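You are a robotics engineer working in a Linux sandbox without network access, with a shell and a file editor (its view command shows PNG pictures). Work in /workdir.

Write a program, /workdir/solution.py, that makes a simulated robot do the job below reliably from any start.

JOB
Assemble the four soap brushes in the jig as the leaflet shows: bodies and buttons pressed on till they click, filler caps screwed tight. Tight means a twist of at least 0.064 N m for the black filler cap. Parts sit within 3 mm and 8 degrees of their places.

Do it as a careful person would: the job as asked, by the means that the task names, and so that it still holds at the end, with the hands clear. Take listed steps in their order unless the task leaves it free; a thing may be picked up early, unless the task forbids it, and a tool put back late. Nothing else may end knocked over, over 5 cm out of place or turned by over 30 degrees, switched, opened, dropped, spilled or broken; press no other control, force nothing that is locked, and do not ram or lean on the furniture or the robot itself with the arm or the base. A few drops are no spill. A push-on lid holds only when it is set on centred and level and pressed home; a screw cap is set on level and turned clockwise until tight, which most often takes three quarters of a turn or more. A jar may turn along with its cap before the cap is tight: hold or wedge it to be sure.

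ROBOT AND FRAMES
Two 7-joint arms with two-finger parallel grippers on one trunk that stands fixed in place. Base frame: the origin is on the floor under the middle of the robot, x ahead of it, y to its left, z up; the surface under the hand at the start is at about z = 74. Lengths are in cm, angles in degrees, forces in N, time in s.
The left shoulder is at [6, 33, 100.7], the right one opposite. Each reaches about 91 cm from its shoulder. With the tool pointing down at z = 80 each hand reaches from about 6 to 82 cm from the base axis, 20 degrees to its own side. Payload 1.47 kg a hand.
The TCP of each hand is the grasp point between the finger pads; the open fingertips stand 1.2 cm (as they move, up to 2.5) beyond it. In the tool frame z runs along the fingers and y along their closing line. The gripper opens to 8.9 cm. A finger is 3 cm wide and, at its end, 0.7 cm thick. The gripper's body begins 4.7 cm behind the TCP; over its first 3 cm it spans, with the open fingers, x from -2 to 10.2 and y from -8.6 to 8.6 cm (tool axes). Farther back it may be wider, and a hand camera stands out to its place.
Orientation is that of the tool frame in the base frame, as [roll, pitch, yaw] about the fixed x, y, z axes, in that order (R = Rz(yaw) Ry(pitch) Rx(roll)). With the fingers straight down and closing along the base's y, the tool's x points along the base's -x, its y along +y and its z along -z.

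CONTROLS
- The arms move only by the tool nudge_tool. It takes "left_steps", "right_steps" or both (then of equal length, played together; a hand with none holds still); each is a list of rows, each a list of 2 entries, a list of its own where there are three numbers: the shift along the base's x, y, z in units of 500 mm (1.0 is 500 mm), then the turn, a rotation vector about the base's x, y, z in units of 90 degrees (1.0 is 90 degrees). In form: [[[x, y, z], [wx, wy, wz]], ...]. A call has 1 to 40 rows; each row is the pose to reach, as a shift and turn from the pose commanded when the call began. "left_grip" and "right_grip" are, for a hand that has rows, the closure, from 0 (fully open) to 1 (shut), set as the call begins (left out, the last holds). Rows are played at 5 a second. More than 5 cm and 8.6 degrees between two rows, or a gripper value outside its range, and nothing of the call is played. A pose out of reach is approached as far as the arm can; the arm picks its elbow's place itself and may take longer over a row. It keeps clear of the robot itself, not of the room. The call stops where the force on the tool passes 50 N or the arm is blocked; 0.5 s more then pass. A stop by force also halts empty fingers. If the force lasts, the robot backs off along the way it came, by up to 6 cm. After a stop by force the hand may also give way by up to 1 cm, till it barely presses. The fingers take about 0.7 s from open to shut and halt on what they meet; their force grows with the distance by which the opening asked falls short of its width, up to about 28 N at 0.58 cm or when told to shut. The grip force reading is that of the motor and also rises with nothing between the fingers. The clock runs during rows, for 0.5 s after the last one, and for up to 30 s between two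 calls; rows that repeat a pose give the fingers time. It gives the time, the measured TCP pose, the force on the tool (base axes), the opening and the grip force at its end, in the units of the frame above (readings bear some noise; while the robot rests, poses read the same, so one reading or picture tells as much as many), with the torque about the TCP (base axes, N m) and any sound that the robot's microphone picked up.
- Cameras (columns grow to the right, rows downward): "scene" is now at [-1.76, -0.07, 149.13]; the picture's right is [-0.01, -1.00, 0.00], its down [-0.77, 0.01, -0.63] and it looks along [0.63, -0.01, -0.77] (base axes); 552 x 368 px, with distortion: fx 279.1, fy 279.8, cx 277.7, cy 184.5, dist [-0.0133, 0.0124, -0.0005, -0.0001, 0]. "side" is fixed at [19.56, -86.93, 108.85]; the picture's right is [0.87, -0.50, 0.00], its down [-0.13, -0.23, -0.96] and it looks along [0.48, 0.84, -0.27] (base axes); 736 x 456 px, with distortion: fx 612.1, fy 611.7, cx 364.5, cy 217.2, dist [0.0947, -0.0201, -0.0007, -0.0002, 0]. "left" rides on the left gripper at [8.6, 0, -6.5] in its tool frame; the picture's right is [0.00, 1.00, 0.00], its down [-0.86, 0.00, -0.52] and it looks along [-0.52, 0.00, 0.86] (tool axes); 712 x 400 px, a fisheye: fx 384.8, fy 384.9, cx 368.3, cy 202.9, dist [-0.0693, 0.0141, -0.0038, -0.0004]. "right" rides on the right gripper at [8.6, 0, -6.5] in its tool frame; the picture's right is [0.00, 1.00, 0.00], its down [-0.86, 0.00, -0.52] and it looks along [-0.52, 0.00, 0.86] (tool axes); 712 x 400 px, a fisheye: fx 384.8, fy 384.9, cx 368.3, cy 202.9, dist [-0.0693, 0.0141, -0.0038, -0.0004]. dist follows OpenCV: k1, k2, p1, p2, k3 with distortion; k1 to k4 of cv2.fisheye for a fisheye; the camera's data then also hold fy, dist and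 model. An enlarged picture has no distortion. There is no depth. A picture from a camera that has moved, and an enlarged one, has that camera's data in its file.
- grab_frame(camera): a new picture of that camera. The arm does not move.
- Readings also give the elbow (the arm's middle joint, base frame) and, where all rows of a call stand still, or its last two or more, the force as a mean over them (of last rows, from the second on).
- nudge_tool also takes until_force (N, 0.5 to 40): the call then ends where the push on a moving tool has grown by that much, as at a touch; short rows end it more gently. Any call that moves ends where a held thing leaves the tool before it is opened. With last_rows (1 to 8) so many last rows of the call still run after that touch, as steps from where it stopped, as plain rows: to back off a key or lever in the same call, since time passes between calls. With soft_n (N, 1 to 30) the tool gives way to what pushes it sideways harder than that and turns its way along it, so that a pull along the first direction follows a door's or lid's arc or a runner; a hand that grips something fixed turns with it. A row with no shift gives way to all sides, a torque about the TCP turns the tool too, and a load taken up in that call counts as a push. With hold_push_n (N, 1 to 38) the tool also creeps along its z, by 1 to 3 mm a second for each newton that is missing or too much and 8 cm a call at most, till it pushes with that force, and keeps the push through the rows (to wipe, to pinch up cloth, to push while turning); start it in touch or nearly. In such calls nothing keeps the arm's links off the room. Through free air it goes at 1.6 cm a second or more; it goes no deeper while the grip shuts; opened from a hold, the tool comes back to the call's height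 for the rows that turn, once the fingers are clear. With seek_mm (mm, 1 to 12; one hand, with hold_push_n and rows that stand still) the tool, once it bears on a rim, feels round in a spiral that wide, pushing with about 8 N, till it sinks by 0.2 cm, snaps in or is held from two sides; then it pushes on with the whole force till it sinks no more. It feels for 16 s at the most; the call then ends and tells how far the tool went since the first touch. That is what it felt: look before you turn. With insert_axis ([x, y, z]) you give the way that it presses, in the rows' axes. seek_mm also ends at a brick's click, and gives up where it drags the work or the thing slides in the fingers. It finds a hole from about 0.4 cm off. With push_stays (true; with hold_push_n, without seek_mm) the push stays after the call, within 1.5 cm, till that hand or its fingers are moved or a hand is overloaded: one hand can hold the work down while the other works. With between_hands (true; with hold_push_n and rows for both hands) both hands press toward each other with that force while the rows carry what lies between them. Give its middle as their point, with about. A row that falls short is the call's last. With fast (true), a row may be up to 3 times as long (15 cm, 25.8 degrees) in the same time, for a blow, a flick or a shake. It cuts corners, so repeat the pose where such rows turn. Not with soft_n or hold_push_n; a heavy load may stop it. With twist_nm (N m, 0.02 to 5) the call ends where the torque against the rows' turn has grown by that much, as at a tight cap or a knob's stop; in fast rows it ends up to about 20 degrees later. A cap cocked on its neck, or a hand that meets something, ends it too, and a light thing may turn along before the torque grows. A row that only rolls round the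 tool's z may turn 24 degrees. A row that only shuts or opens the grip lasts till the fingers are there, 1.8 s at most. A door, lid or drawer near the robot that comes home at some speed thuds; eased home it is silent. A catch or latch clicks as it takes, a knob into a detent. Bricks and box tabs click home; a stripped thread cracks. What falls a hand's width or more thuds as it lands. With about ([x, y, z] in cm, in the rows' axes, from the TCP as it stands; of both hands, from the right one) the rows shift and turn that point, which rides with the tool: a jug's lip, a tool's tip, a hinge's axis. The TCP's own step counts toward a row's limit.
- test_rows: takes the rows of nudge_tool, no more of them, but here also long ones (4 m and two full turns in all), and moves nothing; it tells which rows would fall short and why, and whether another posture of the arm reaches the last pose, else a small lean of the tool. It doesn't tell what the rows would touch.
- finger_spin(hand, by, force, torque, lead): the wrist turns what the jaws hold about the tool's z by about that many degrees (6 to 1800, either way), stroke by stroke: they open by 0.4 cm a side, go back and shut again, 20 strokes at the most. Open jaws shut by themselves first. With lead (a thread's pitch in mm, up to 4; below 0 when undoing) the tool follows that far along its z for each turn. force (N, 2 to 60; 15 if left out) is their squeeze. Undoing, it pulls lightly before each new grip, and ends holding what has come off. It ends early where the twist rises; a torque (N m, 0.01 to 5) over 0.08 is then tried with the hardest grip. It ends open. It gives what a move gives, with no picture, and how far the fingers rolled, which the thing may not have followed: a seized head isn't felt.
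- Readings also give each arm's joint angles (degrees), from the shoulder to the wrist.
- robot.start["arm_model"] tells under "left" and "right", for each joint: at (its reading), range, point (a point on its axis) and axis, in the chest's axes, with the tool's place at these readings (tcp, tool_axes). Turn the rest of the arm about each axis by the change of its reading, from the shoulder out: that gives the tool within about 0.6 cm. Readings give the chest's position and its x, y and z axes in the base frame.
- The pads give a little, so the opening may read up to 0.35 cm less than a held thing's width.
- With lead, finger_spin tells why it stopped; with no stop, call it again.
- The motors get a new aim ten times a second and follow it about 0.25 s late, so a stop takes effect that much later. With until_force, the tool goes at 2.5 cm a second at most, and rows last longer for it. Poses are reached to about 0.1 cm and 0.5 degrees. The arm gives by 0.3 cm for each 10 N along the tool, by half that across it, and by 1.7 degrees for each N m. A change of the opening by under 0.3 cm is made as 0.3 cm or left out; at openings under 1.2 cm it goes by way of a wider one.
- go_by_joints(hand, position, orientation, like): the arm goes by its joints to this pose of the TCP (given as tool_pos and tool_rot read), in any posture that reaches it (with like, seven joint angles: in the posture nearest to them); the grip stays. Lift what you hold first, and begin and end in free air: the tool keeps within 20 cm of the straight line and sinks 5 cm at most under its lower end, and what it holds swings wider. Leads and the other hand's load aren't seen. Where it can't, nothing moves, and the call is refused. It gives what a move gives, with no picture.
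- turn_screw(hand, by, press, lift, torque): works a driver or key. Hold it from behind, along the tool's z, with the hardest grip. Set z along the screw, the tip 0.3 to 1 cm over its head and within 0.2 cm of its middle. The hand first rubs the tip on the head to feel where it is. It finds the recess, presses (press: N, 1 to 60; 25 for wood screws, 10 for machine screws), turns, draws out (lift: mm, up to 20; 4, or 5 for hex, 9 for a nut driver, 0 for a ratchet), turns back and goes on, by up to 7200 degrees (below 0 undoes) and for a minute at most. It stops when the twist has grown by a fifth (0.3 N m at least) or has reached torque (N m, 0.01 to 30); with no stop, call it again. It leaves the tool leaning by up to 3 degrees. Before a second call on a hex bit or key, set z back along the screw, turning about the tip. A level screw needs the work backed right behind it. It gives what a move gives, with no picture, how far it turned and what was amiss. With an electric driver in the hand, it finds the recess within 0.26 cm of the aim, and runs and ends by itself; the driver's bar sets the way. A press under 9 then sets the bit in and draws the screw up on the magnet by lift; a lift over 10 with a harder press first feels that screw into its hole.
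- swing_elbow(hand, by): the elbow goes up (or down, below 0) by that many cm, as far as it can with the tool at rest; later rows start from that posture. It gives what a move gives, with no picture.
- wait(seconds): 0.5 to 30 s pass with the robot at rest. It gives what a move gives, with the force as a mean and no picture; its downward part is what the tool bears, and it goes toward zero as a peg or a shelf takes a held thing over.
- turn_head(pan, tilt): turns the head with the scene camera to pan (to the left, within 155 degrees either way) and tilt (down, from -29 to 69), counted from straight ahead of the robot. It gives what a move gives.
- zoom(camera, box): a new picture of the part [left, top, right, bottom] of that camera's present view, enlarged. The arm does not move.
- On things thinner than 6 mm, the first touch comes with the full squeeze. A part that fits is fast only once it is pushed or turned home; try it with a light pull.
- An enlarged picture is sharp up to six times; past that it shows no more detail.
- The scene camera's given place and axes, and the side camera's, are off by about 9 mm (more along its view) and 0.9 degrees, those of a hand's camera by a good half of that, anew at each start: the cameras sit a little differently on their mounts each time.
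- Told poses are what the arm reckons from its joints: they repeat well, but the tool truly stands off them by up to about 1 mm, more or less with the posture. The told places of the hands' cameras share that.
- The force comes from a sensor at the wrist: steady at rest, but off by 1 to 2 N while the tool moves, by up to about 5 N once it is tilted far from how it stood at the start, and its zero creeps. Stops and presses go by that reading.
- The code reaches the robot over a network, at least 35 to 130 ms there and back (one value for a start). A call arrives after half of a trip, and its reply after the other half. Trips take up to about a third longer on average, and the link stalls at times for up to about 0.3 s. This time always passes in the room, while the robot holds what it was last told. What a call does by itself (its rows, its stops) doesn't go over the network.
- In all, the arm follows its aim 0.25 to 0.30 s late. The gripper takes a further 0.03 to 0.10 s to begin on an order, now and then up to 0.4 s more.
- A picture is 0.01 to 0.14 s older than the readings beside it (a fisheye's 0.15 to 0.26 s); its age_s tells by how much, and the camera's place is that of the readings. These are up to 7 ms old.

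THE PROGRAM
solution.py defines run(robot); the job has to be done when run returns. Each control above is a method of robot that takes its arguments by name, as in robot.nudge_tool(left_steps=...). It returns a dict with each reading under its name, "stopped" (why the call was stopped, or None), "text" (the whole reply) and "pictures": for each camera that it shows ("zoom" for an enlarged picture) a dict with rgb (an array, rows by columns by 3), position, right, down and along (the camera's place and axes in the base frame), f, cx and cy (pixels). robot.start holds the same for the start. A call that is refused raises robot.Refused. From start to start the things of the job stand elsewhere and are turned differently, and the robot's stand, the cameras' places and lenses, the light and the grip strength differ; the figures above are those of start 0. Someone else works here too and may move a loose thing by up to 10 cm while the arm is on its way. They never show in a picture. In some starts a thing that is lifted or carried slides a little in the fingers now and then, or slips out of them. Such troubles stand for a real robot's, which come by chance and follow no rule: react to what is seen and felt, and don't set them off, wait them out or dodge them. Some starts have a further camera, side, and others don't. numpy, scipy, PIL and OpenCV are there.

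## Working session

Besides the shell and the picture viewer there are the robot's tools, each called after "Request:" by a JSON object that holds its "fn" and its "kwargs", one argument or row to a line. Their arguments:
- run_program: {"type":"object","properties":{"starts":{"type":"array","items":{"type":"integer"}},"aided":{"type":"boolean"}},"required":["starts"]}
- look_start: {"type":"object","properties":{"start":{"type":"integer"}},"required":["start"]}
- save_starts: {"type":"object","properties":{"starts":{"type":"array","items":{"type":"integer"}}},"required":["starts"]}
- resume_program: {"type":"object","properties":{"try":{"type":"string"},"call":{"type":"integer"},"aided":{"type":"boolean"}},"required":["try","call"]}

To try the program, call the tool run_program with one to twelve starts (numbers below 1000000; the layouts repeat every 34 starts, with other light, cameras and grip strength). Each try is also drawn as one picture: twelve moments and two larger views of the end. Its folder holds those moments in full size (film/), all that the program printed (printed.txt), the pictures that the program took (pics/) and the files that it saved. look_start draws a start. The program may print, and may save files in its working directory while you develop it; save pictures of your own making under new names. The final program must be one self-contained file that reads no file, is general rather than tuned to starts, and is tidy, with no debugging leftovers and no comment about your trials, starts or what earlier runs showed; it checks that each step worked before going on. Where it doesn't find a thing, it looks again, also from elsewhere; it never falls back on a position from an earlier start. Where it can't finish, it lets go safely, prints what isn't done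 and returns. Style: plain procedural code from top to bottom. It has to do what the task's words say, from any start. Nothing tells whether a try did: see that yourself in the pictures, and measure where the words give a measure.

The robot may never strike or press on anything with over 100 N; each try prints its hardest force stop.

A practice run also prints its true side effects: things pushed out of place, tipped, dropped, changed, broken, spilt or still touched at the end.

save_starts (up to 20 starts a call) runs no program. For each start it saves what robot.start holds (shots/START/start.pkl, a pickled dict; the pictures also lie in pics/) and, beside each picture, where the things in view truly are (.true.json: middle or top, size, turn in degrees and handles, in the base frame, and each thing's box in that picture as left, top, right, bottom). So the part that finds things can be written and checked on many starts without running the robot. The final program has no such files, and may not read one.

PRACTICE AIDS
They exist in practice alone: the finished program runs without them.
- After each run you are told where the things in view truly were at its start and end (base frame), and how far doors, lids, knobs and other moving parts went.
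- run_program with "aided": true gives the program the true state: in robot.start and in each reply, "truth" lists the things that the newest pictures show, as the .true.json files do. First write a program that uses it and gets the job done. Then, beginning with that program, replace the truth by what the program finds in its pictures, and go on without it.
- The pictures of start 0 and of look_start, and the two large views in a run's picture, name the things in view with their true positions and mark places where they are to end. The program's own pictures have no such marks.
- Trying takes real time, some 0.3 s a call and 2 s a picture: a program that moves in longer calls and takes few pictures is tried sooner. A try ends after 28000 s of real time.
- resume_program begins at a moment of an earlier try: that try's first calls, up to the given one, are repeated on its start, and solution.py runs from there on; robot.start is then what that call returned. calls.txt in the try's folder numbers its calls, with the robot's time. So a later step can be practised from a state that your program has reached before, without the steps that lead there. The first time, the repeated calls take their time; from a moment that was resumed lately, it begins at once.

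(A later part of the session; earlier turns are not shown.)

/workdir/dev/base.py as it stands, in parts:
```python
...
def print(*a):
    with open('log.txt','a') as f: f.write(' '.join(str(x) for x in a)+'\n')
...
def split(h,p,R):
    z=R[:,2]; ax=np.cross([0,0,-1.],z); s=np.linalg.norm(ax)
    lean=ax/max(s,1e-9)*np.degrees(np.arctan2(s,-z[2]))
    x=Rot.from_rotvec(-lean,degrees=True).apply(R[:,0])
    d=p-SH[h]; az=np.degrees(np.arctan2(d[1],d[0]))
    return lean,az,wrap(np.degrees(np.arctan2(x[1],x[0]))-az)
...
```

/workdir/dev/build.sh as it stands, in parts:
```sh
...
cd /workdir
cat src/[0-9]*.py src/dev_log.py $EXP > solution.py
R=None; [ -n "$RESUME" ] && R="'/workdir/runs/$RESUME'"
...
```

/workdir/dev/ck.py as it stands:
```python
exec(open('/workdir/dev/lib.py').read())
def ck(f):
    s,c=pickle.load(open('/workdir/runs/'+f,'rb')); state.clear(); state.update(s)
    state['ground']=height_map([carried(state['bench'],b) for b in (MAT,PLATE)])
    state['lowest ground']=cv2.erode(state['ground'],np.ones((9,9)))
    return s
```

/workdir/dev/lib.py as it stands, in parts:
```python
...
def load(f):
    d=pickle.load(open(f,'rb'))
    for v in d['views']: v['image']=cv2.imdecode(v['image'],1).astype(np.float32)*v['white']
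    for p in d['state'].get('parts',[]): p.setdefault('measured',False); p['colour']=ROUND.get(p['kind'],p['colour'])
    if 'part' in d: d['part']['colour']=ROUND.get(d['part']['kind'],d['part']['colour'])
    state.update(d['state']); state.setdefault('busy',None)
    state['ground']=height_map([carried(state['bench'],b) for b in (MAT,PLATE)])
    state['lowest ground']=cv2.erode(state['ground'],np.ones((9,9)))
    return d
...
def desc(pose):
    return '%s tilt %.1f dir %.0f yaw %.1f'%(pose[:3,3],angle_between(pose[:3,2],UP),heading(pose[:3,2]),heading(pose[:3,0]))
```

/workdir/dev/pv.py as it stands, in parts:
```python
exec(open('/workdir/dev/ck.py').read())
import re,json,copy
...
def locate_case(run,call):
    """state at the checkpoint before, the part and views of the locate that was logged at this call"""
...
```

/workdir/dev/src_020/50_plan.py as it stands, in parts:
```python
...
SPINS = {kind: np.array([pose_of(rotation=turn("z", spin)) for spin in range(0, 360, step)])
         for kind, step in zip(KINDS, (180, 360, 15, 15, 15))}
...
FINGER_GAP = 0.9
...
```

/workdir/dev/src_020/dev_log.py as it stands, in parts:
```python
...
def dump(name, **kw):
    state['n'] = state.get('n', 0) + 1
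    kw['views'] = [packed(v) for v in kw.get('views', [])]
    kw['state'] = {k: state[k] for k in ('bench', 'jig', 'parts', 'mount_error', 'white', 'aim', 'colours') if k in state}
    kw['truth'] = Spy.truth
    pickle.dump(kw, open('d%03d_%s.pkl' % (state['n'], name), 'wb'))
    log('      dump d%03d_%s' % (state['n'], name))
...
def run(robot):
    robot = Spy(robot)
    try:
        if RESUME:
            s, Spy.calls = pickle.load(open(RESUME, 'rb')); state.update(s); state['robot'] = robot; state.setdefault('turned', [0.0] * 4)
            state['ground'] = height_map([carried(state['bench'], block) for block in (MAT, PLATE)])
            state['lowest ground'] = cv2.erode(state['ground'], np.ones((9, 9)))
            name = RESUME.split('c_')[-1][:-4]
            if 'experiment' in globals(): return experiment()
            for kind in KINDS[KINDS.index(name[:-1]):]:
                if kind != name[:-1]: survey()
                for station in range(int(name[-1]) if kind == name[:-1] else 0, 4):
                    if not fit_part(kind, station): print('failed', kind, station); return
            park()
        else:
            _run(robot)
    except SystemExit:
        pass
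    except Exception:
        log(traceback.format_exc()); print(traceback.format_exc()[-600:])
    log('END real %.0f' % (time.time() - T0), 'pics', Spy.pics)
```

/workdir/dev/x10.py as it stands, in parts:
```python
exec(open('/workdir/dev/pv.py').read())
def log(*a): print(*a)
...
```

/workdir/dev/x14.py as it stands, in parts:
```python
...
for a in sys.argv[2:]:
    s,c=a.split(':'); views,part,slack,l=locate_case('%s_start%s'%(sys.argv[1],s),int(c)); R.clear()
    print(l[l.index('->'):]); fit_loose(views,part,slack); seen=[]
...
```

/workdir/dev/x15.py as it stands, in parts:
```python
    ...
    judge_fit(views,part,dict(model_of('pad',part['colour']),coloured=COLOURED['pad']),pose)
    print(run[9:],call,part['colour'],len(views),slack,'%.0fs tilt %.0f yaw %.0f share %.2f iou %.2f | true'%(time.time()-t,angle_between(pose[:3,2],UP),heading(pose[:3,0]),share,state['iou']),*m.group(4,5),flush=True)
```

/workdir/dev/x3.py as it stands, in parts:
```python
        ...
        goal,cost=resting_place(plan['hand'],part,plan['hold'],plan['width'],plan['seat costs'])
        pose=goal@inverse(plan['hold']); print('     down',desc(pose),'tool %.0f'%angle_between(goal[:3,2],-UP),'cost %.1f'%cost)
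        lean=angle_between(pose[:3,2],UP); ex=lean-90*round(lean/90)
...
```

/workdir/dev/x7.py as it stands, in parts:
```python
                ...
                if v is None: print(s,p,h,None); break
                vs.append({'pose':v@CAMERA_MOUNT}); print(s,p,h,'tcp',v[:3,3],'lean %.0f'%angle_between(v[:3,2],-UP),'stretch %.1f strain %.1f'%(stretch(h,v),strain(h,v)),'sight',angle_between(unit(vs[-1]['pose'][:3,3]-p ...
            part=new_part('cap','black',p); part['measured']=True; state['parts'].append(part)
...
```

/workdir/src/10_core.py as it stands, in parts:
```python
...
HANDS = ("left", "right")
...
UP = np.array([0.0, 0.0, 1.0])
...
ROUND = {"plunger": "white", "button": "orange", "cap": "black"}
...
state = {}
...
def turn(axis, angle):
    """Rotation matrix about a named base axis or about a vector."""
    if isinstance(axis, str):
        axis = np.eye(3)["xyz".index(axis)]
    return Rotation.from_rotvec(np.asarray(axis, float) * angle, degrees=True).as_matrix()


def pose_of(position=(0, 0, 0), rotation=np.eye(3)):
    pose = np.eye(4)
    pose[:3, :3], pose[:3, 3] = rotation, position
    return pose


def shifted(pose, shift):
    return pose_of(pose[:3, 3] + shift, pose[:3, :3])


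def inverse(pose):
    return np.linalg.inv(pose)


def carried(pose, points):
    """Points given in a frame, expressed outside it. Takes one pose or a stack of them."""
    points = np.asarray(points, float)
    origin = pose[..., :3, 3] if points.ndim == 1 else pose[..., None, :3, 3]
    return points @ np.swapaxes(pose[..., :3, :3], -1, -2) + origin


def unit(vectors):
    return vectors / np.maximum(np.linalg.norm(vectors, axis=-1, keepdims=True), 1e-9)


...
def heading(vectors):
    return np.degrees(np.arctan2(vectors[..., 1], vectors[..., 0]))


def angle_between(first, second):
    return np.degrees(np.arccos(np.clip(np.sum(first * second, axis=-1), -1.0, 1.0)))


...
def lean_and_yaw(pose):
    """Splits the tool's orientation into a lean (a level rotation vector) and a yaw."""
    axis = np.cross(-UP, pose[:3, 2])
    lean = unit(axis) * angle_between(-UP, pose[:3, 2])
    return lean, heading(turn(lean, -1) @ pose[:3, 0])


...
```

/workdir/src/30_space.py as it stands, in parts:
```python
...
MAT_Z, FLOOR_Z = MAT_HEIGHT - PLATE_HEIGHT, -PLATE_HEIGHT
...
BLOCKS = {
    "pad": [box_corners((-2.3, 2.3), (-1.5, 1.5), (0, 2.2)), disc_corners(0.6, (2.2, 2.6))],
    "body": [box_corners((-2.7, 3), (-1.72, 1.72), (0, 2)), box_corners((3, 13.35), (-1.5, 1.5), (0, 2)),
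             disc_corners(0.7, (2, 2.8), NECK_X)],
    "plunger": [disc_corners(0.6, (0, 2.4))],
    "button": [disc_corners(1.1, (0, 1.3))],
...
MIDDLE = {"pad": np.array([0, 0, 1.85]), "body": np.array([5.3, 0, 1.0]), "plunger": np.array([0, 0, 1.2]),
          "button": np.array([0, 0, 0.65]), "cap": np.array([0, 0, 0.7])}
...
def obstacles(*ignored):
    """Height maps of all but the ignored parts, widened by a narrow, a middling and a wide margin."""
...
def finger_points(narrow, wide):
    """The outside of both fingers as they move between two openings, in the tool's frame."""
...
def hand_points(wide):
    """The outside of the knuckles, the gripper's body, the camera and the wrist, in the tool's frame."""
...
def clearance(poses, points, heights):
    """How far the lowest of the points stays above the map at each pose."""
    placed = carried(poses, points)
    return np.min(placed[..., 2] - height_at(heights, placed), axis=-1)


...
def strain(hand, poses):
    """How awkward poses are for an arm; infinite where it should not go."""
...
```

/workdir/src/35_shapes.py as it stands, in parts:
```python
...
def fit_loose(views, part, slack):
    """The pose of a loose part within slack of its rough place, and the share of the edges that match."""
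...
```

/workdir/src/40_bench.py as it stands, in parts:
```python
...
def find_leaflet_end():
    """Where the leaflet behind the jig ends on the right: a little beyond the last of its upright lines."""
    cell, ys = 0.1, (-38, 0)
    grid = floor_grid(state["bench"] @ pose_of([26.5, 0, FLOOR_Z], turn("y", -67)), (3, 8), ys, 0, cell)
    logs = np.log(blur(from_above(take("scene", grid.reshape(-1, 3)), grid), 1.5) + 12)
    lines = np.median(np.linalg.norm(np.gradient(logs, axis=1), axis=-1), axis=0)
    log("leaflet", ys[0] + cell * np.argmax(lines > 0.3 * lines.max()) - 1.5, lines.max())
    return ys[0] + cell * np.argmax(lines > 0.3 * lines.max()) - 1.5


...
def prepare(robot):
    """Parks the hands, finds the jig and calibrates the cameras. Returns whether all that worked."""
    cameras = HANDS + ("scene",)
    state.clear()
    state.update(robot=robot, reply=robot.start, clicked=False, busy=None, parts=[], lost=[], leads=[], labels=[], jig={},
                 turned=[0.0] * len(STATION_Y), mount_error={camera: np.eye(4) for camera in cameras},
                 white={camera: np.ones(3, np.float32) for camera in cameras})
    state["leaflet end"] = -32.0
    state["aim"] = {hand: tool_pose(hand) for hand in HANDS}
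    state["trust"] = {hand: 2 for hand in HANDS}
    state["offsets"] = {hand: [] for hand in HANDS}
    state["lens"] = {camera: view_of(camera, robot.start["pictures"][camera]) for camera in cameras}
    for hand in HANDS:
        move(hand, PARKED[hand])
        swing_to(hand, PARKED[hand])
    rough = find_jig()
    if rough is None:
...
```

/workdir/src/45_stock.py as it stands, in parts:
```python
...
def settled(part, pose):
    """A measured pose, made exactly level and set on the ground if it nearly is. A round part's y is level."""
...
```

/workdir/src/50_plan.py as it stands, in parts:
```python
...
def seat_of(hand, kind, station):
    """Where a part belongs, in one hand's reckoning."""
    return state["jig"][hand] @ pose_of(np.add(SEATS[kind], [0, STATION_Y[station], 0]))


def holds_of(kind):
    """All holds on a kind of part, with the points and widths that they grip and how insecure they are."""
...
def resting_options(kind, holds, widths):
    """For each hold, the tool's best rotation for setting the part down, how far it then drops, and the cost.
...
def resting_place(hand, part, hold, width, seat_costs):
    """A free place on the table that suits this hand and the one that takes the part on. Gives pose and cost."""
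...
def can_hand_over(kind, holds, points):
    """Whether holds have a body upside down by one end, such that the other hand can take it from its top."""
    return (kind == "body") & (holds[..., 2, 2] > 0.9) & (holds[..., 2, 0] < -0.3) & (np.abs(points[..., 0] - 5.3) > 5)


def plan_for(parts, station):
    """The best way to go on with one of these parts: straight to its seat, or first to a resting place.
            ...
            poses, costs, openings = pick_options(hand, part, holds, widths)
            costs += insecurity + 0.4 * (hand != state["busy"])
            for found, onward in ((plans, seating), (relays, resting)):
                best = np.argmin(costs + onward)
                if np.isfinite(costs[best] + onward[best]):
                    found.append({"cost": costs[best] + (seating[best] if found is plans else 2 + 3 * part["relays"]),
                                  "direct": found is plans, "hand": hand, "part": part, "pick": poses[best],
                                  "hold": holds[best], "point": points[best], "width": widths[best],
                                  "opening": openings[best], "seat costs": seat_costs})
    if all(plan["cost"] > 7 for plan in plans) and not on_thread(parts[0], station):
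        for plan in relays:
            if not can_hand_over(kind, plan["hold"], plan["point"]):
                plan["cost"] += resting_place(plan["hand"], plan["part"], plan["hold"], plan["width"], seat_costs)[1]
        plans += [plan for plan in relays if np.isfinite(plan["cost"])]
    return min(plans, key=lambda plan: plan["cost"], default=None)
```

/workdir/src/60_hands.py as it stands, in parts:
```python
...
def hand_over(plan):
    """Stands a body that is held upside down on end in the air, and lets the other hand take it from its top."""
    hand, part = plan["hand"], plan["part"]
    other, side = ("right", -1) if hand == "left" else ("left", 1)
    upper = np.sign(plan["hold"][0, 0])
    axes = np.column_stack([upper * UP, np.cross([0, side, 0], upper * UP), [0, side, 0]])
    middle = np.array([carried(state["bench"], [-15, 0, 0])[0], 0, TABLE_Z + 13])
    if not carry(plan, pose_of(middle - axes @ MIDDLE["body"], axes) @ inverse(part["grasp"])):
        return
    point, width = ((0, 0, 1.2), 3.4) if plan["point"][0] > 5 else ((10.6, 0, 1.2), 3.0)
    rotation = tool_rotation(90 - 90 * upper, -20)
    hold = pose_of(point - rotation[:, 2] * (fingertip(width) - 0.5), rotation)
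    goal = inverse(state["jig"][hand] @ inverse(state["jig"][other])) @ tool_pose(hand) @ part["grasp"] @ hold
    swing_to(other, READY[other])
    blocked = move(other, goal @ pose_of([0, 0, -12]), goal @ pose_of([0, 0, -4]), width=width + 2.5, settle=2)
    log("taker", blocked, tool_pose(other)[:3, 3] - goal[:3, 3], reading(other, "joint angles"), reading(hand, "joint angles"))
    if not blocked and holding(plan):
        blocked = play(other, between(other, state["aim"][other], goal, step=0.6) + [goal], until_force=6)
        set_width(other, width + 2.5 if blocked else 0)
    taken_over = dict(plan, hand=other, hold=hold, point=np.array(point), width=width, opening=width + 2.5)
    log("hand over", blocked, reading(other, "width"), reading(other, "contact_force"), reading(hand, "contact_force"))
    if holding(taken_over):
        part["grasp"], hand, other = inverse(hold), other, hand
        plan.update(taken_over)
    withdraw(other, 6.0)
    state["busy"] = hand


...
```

View /tmp/v.png

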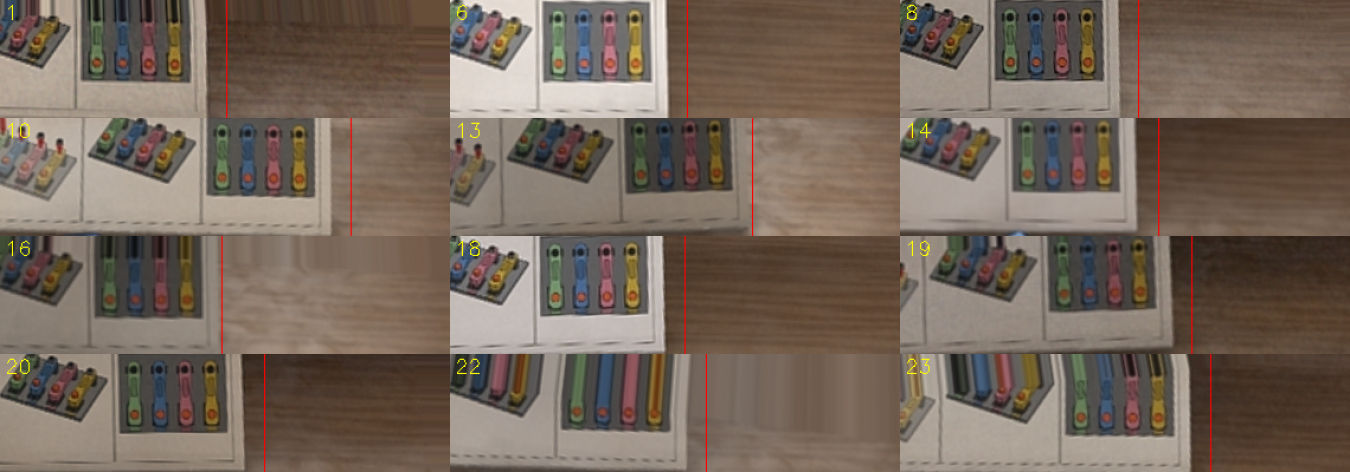

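```bash
cd /workdir && python - <<'E'
def edit(p,*pairs):
    s=open(p).read()
    for a,b in pairs:
        assert s.count(a)>=1,(p,s.count(a),a); s=s.replace(a,b)
    open(p,'w').write(s)
edit('src/50_plan.py',('(holds[..., 2, 0] < -0.3)','(holds[..., 2, 0] > 0.3)'))
edit('src/40_bench.py',('lines.max()) - 1.5','lines.max()) - 2'))
edit('src/60_hands.py',('inverse(state["jig"][hand] @ inverse(state["jig"][other])) @ tool_pose','tool_pose'))
edit('dev/ck.py',("    return s","    state.setdefault('leaflet end',-29.0); state.setdefault('leads',[])\n    return s"))
edit('dev/lib.py',("state.setdefault('busy',None)","state.setdefault('busy',None); state.setdefault('leaflet end',-29.0)"))
edit('src/dev_log.py',("state.setdefault('turned', [0.0] * 4)","state.setdefault('leads', []); state.setdefault('leaflet end', -29.0)"))
E
cat > dev/x16.py <<'E'
exec(open('/workdir/dev/pv.py').read())
for a in sys.argv[2:]:
    s,c=a.split(':'); run='%s_start%s'%(sys.argv[1],s); views,part,slack,l=locate_case(run,int(c))
    cache='/tmp/fit_%s_%s.pkl'%(run,c)
    if not os.path.exists(cache): pickle.dump(fit_loose(views,part,float(os.environ.get('SLACK',slack))),open(cache,'wb'))
    pose,share=pickle.load(open(cache,'rb'))
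    part.update(pose=settled(part,pose),measured=True); state['parts'].append(part); kind=part['kind']
    station=state['colours'].index(part['colour']) if kind not in ROUND else 2
    print(a,kind,desc(inverse(state['bench'])@part['pose']),'%.2f'%share)
    for step in range(4):
        t=time.time(); plan=plan_for([part],station)
        if not plan: print('   NO PLAN %.0fs'%(time.time()-t)); break
        ho=can_hand_over(kind,plan['hold'],plan['point'])
        print('   %.0fs'%(time.time()-t),plan['hand'],'cost %.1f'%plan['cost'],'direct' if plan['direct'] else 'HANDOVER' if ho else 'relay','lean %.0f'%angle_between(plan['pick'][:3,2],-UP),'yaw %.0f'%lean_and_yaw(plan['pick'])[1],plan['point'],plan['width'],end=' ')
        if plan['direct'] or ho: print(); break
        goal,cost=resting_place(plan['hand'],part,plan['hold'],plan['width'],plan['seat costs'])
        pose=goal@inverse(plan['hold']); print('-> tool',goal[:3,3],'lean %.0f dir %.0f yaw %.0f'%(angle_between(goal[:3,2],-UP),heading(goal[:3,2]),lean_and_yaw(goal)[1]),'part',desc(pose))
        lean=angle_between(pose[:3,2],UP); ex=lean-(0 if lean<50 else 90 if lean<130 else 180)
        m=carried(pose,MIDDLE[kind]); R=turn(unit(np.cross(UP,pose[:3,2])),-ex)@pose[:3,:3]; pose=pose_of(m-R@MIDDLE[kind],R)
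        pose=shifted(pose,UP*(state['bench'][2,3]+FLOOR_Z-carried(pose,np.vstack(BLOCKS[kind]))[:,2].min()))
        part.update(pose=settled(part,pose),relays=part['relays']+1)
E
(python dev/x16.py 020 1:397 1:369 8:200 19:206 6:192 14:237 > /tmp/o1 2>&1 &  (python dev/x16.py 020 10:348 14:378 20:304 22:644 16:382 13:763 13:1025 23:1615) > /tmp/o2 2>&1; wait); cat /tmp/o1 /tmp/o2
```

```text
1:397 pad [ -0.05 -10.24   2.75] tilt 158.0 dir 92 yaw 179.6 0.76
   2s left cost 28.1 relay lean 48 yaw -90 [0.  0.  0.9] 4.5 -> tool [49.7  -3.26 77.17] lean 20 dir 135 yaw -45 part [49.24 -2.8  75.54] tilt 90.0 dir 135 yaw -135.0
   2s left cost 11.1 relay lean 55 yaw -45 [0.   0.   1.85] 4.6 -> tool [44.59  9.19 76.97] lean 35 dir 120 yaw -60 part [43.85 10.48 74.04] tilt 0.0 dir -101 yaw -150.0
   2s left cost 0.5 direct lean 0 yaw 30 [0.   0.   1.85] 3.0 
1:369 pad [  0.07 -11.75   1.36] tilt 84.1 dir 90 yaw -0.1 0.83
   1s left cost 9.4 relay lean 54 yaw -90 [0.   0.   1.85] 4.6 -> tool [45.36  8.97 77.19] lean 30 dir 135 yaw -45 part [43.85 10.48 74.04] tilt 0.0 dir -56 yaw -135.0
   2s left cost 0.7 direct lean 0 yaw 45 [0.   0.   1.85] 3.0 
8:200 pad [  2.85 -16.68   1.52] tilt 150.9 dir 115 yaw 24.0 0.87
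   2s left cost 28.0 relay lean 46 yaw -66 [0.  0.  0.9] 4.5 -> tool [39.97  7.37 76.92] lean 15 dir 150 yaw -30 part [39.6   7.58 75.45] tilt 90.0 dir 150 yaw -120.0
   2s right cost 9.5 direct lean 35 yaw 150 [ 0.   -0.8   1.85] 4.6 
19:206 pad [-9.6  -5.76 -0.6 ] tilt 84.7 dir -172 yaw 98.2 0.81
   1s left cost 6.9 relay lean 55 yaw 8 [0.   0.   1.85] 4.6 -> tool [50.41 29.54 77.05] lean 30 dir 180 yaw 0 part [49.02 29.54 73.99] tilt 0.0 dir 0 yaw -90.0
   2s left cost 0.7 direct lean 0 yaw -90 [0.   0.   1.85] 3.0 
6:192 pad [  0.3  -11.3    1.68] tilt 83.6 dir 76 yaw 164.3 0.92
   2s left cost 11.6 direct lean 31 yaw 71 [ 0.   -0.8   1.85] 4.6 
14:237 pad [  4.75 -20.19   1.69] tilt 150.0 dir 157 yaw 72.3 0.90
   2s right cost 23.4 relay lean 45 yaw -19 [0.   0.   1.85] 4.6 -> tool [44.15 -7.85 76.95] lean 15 dir -150 yaw 30 part [44.61 -7.58 75.51] tilt 90.0 dir -150 yaw -60.0
   2s left cost 9.2 direct lean 35 yaw -150 [ 0.   -0.8   1.85] 4.6 
10:348 body [-1.77 16.02  1.08] tilt 174.5 dir 50 yaw -1.3 0.95
   NO PLAN 1s
14:378 body [-3.63 16.34  0.4 ] tilt 67.1 dir -90 yaw -0.1 0.94
   1s left cost 13.0 relay lean 23 yaw 0 [0.5  0.36 1.  ] 2.0 -> tool [36.   13.03 77.72] lean 46 dir -135 yaw -45 part [35.67 11.71 75.2 ] tilt 44.0 dir -135 yaw -45.0
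   1s left cost 0.8 direct lean 15 yaw -45 [0.  0.  1.2] 3.4 
20:304 body [-1.36 20.85  0.57] tilt 90.0 dir -93 yaw -3.2 0.94
   1s left cost 8.5 relay lean 1 yaw -3 [4.8  0.36 1.  ] 2.0 -> tool [34.8   9.08 77.48] lean 46 dir -135 yaw -45 part [30.73 11.8  75.17] tilt 44.0 dir -135 yaw -45.0
   1s left cost 1.0 direct lean 15 yaw -45 [0.  0.  1.2] 3.4 
22:644 body [-22.1   13.37  -0.06] tilt 176.7 dir -16 yaw -15.0 1.03
   1s left cost 2.4 HANDOVER lean 17 yaw -15 [0.  0.  0.8] 3.4 
16:382 body [-1.53 10.46  4.14] tilt 6.5 dir 120 yaw 1.7 0.85
   1s left cost 0.2 direct lean 6 yaw 2 [0.  0.  1.2] 3.4 
13:763 plunger [ -2.8 -13.6   0.6] tilt 90.0 dir 9 yaw -170.1 0.63
   2s left cost 28.5 relay lean 10 yaw -81 [0.  0.  1.2] 2.4 -> tool [43.87  9.71 76.78] lean 0 dir 15 yaw 15 part [43.31  8.32 74.56] tilt 90.0 dir 105 yaw 15.0
   2s left cost 17.6 relay lean 55 yaw -75 [0.  0.  1.8] 1.2 -> tool [40.13  3.52 77.05] lean 35 dir 120 yaw -60 part [39.    5.48 74.11] tilt 0.0 dir -101 yaw -60.0
   3s left cost 4.0 direct lean 0 yaw -41 [0.  0.  2.1] 1.2 
13:1025 button [-0.92 -6.67  1.62] tilt 160.7 dir -83 yaw 96.9 0.73
   NO PLAN 2s
23:1615 cap [4.78 4.48 1.41] tilt 109.1 dir 83 yaw -96.8 0.60
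   NO PLAN 1s
```

```bash
cd /workdir && cat > dev/x17.py <<'E'
exec(open('/workdir/dev/pv.py').read())
a=sys.argv[2]; s,c=a.split(':'); run='%s_start%s'%(sys.argv[1],s); views,part,slack,l=locate_case(run,int(c))
pose,share=pickle.load(open('/tmp/fit_%s_%s.pkl'%(run,c),'rb'))
part.update(pose=settled(part,pose),measured=True); state['parts'].append(part); kind=part['kind']
holds,points,widths,ins=holds_of(kind); maps=obstacles(part); own=obstacles()[1]
for hand in HANDS:
    P=part['pose']@SPINS[kind]@holds[:,None]; st=strain(hand,P); I=np.argwhere(np.isfinite(st)); R=[]
    for w in set(widths):
        J=I[widths[I[:,0]]==w]; Q=P[tuple(J.T)]
        if len(J): R+=list(zip(clearance(Q,finger_points(w,w+FINGER_GAP),maps[0]),clearance(Q,hand_points(w+FINGER_GAP),own),J[:,0],angle_between(Q[:,:3,2],-UP),heading(Q[:,:3,1])))
    R.sort(key=lambda r:-min(r[0]-0.14,r[1]-0.3)); print(hand,len(R))
    rest=resting_options(kind,holds,widths)[2]
    for r in R[:8]: print('  fingers %.2f hand %.2f'%r[:2],points[r[2]],widths[r[2]],'ins %.1f lean %.0f closing %.0f rest %.1f'%(ins[r[2]],r[3],r[4],rest[r[2]]))
E
python dev/x17.py 020 10:348; python dev/x17.py 020 13:1025;  python dev/x17.py 020 23:1615
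```

```text
left 1260
  fingers -0.19 hand 0.10 [0.  0.  0.8] 3.4 ins 2.5 lean 24 closing -91 rest 50.2
  fingers -0.17 hand -0.04 [0.  0.  0.8] 3.4 ins 2.5 lean 19 closing -91 rest 50.1
  fingers -0.21 hand 0.21 [0.  0.  0.8] 3.4 ins 2.5 lean 29 closing -91 rest 50.4
  fingers -0.22 hand 0.28 [0.  0.  0.8] 3.4 ins 2.5 lean 34 closing -91 rest 50.6
  fingers -0.24 hand 0.32 [0.  0.  0.8] 3.4 ins 2.5 lean 39 closing -91 rest 50.8
  fingers -0.25 hand 0.32 [0.  0.  0.8] 3.4 ins 2.5 lean 44 closing -91 rest 51.0
  fingers -0.26 hand 0.29 [0.  0.  0.8] 3.4 ins 2.5 lean 49 closing -91 rest 51.3
  fingers -0.26 hand 0.22 [0.  0.  0.8] 3.4 ins 2.5 lean 54 closing -91 rest 51.6
right 695
  fingers -0.19 hand 0.10 [0.  0.  0.8] 3.4 ins 2.5 lean 24 closing -91 rest 50.2
  fingers -0.19 hand 0.10 [0.  0.  0.8] 3.4 ins 2.5 lean 24 closing 89 rest 50.6
  fingers -0.17 hand -0.04 [0.  0.  0.8] 3.4 ins 2.5 lean 19 closing -91 rest 50.1
  fingers -0.17 hand -0.04 [0.  0.  0.8] 3.4 ins 2.5 lean 19 closing 89 rest 50.4
  fingers -0.21 hand 0.21 [0.  0.  0.8] 3.4 ins 2.5 lean 29 closing -91 rest 50.4
  fingers -0.22 hand 0.28 [0.  0.  0.8] 3.4 ins 2.5 lean 34 closing -91 rest 50.6
  fingers -0.24 hand 0.32 [0.  0.  0.8] 3.4 ins 2.5 lean 39 closing -91 rest 50.8
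  fingers -0.25 hand 0.32 [0.  0.  0.8] 3.4 ins 2.5 lean 44 closing -91 rest 51.0
left 25828
  fingers -1.93 hand -1.74 [0.  0.  0.4] 2.2 ins 4.5 lean 44 closing -173 rest 50.4
  fingers -2.02 hand -0.75 [0.  0.  0.4] 2.2 ins 4.5 lean 41 closing -173 rest 20.6
  fingers -2.05 hand -1.48 [0.  0.  0.4] 2.2 ins 4.5 lean 39 closing -173 rest 50.2
  fingers -2.11 hand -1.06 [0.  0.  0.4] 2.2 ins 3.3 lean 41 closing -173 rest 20.7
  fingers -2.13 hand -0.87 [0.  0.  0.4] 2.2 ins 3.4 lean 41 closing -173 rest 21.5
  fingers -2.14 hand -1.95 [0.  0.  0.4] 2.2 ins 4.4 lean 44 closing -173 rest 50.4
  fingers -2.14 hand -0.51 [0.  0.  0.4] 2.2 ins 4.5 lean 36 closing -173 rest 21.8
  fingers -2.15 hand -0.91 [0.  0.  0.4] 2.2 ins 4.5 lean 42 closing 173 rest 20.6
right 24403
  fingers -2.02 hand -0.75 [0.  0.  0.4] 2.2 ins 4.5 lean 41 closing 7 rest 21.0
  fingers -2.05 hand -1.17 [0.  0.  0.4] 2.2 ins 4.5 lean 47 closing -7 rest 20.1
  fingers -2.11 hand -1.06 [0.  0.  0.4] 2.2 ins 3.3 lean 41 closing 7 rest 21.1
  fingers -2.13 hand -0.87 [0.  0.  0.4] 2.2 ins 3.4 lean 41 closing 7 rest 21.9
  fingers -2.14 hand -0.51 [0.  0.  0.4] 2.2 ins 4.5 lean 36 closing 7 rest 22.2
  fingers -2.15 hand -0.91 [0.  0.  0.4] 2.2 ins 4.5 lean 42 closing -7 rest 21.0
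  fingers -2.15 hand -1.28 [0.  0.  0.4] 2.2 ins 3.4 lean 47 closing -7 rest 20.7
  fingers -2.15 hand -1.15 [0.   0.   0.65] 2.2 ins 2.5 lean 42 closing -7 rest 21.1
left 14686
  fingers -2.59 hand -0.56 [ 0.  -0.3  0.7] 1.4 ins 4.1 lean 19 closing -97 rest 18.0
  fingers -2.59 hand -0.56 [ 0.  -0.3  0.7] 1.4 ins 4.3 lean 19 closing -97 rest 18.0
  fingers -2.59 hand -0.56 [ 0.  -0.3  0.7] 1.4 ins 4.3 lean 19 closing -97 rest 18.0
  fingers -2.59 hand -0.56 [ 0.  -0.3  0.7] 1.4 ins 4.4 lean 19 closing -97 rest 18.0
  fingers -2.59 hand -0.56 [ 0.  -0.3  0.7] 1.4 ins 4.5 lean 19 closing -97 rest 18.0
  fingers -2.60 hand -0.57 [ 0.  -0.3  0.7] 1.4 ins 4.1 lean 19 closing -97 rest 18.0
  fingers -2.60 hand -0.57 [ 0.  -0.3  0.7] 1.4 ins 4.3 lean 19 closing -97 rest 18.0
  fingers -2.60 hand -0.57 [ 0.  -0.3  0.7] 1.4 ins 4.3 lean 19 closing -97 rest 18.0
right 8102
  fingers -2.75 hand -2.02 [ 0.  -0.3  0.7] 1.4 ins 4.5 lean 48 closing -97 rest 18.0
  fingers -2.76 hand -2.34 [ 0.  -0.3  0.7] 1.4 ins 4.5 lean 53 closing -97 rest 18.0
  fingers -2.76 hand -2.03 [ 0.  -0.3  0.7] 1.4 ins 4.5 lean 48 closing -97 rest 18.0
  fingers -2.77 hand -2.35 [ 0.  -0.3  0.7] 1.4 ins 4.5 lean 53 closing -97 rest 18.0
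  fingers -2.79 hand -2.06 [ 0.  -0.3  0.7] 1.4 ins 4.5 lean 48 closing -97 rest 18.0
  fingers -2.80 hand -2.38 [ 0.  -0.3  0.7] 1.4 ins 4.5 lean 53 closing -97 rest 18.0
  fingers -2.83 hand -1.60 [0. 0. 1.] 2.17 ins 4.5 lean 31 closing -7 rest 19.6
  fingers -2.83 hand -2.10 [ 0.  -0.3  0.7] 1.4 ins 4.5 lean 48 closing -97 rest 18.0
```

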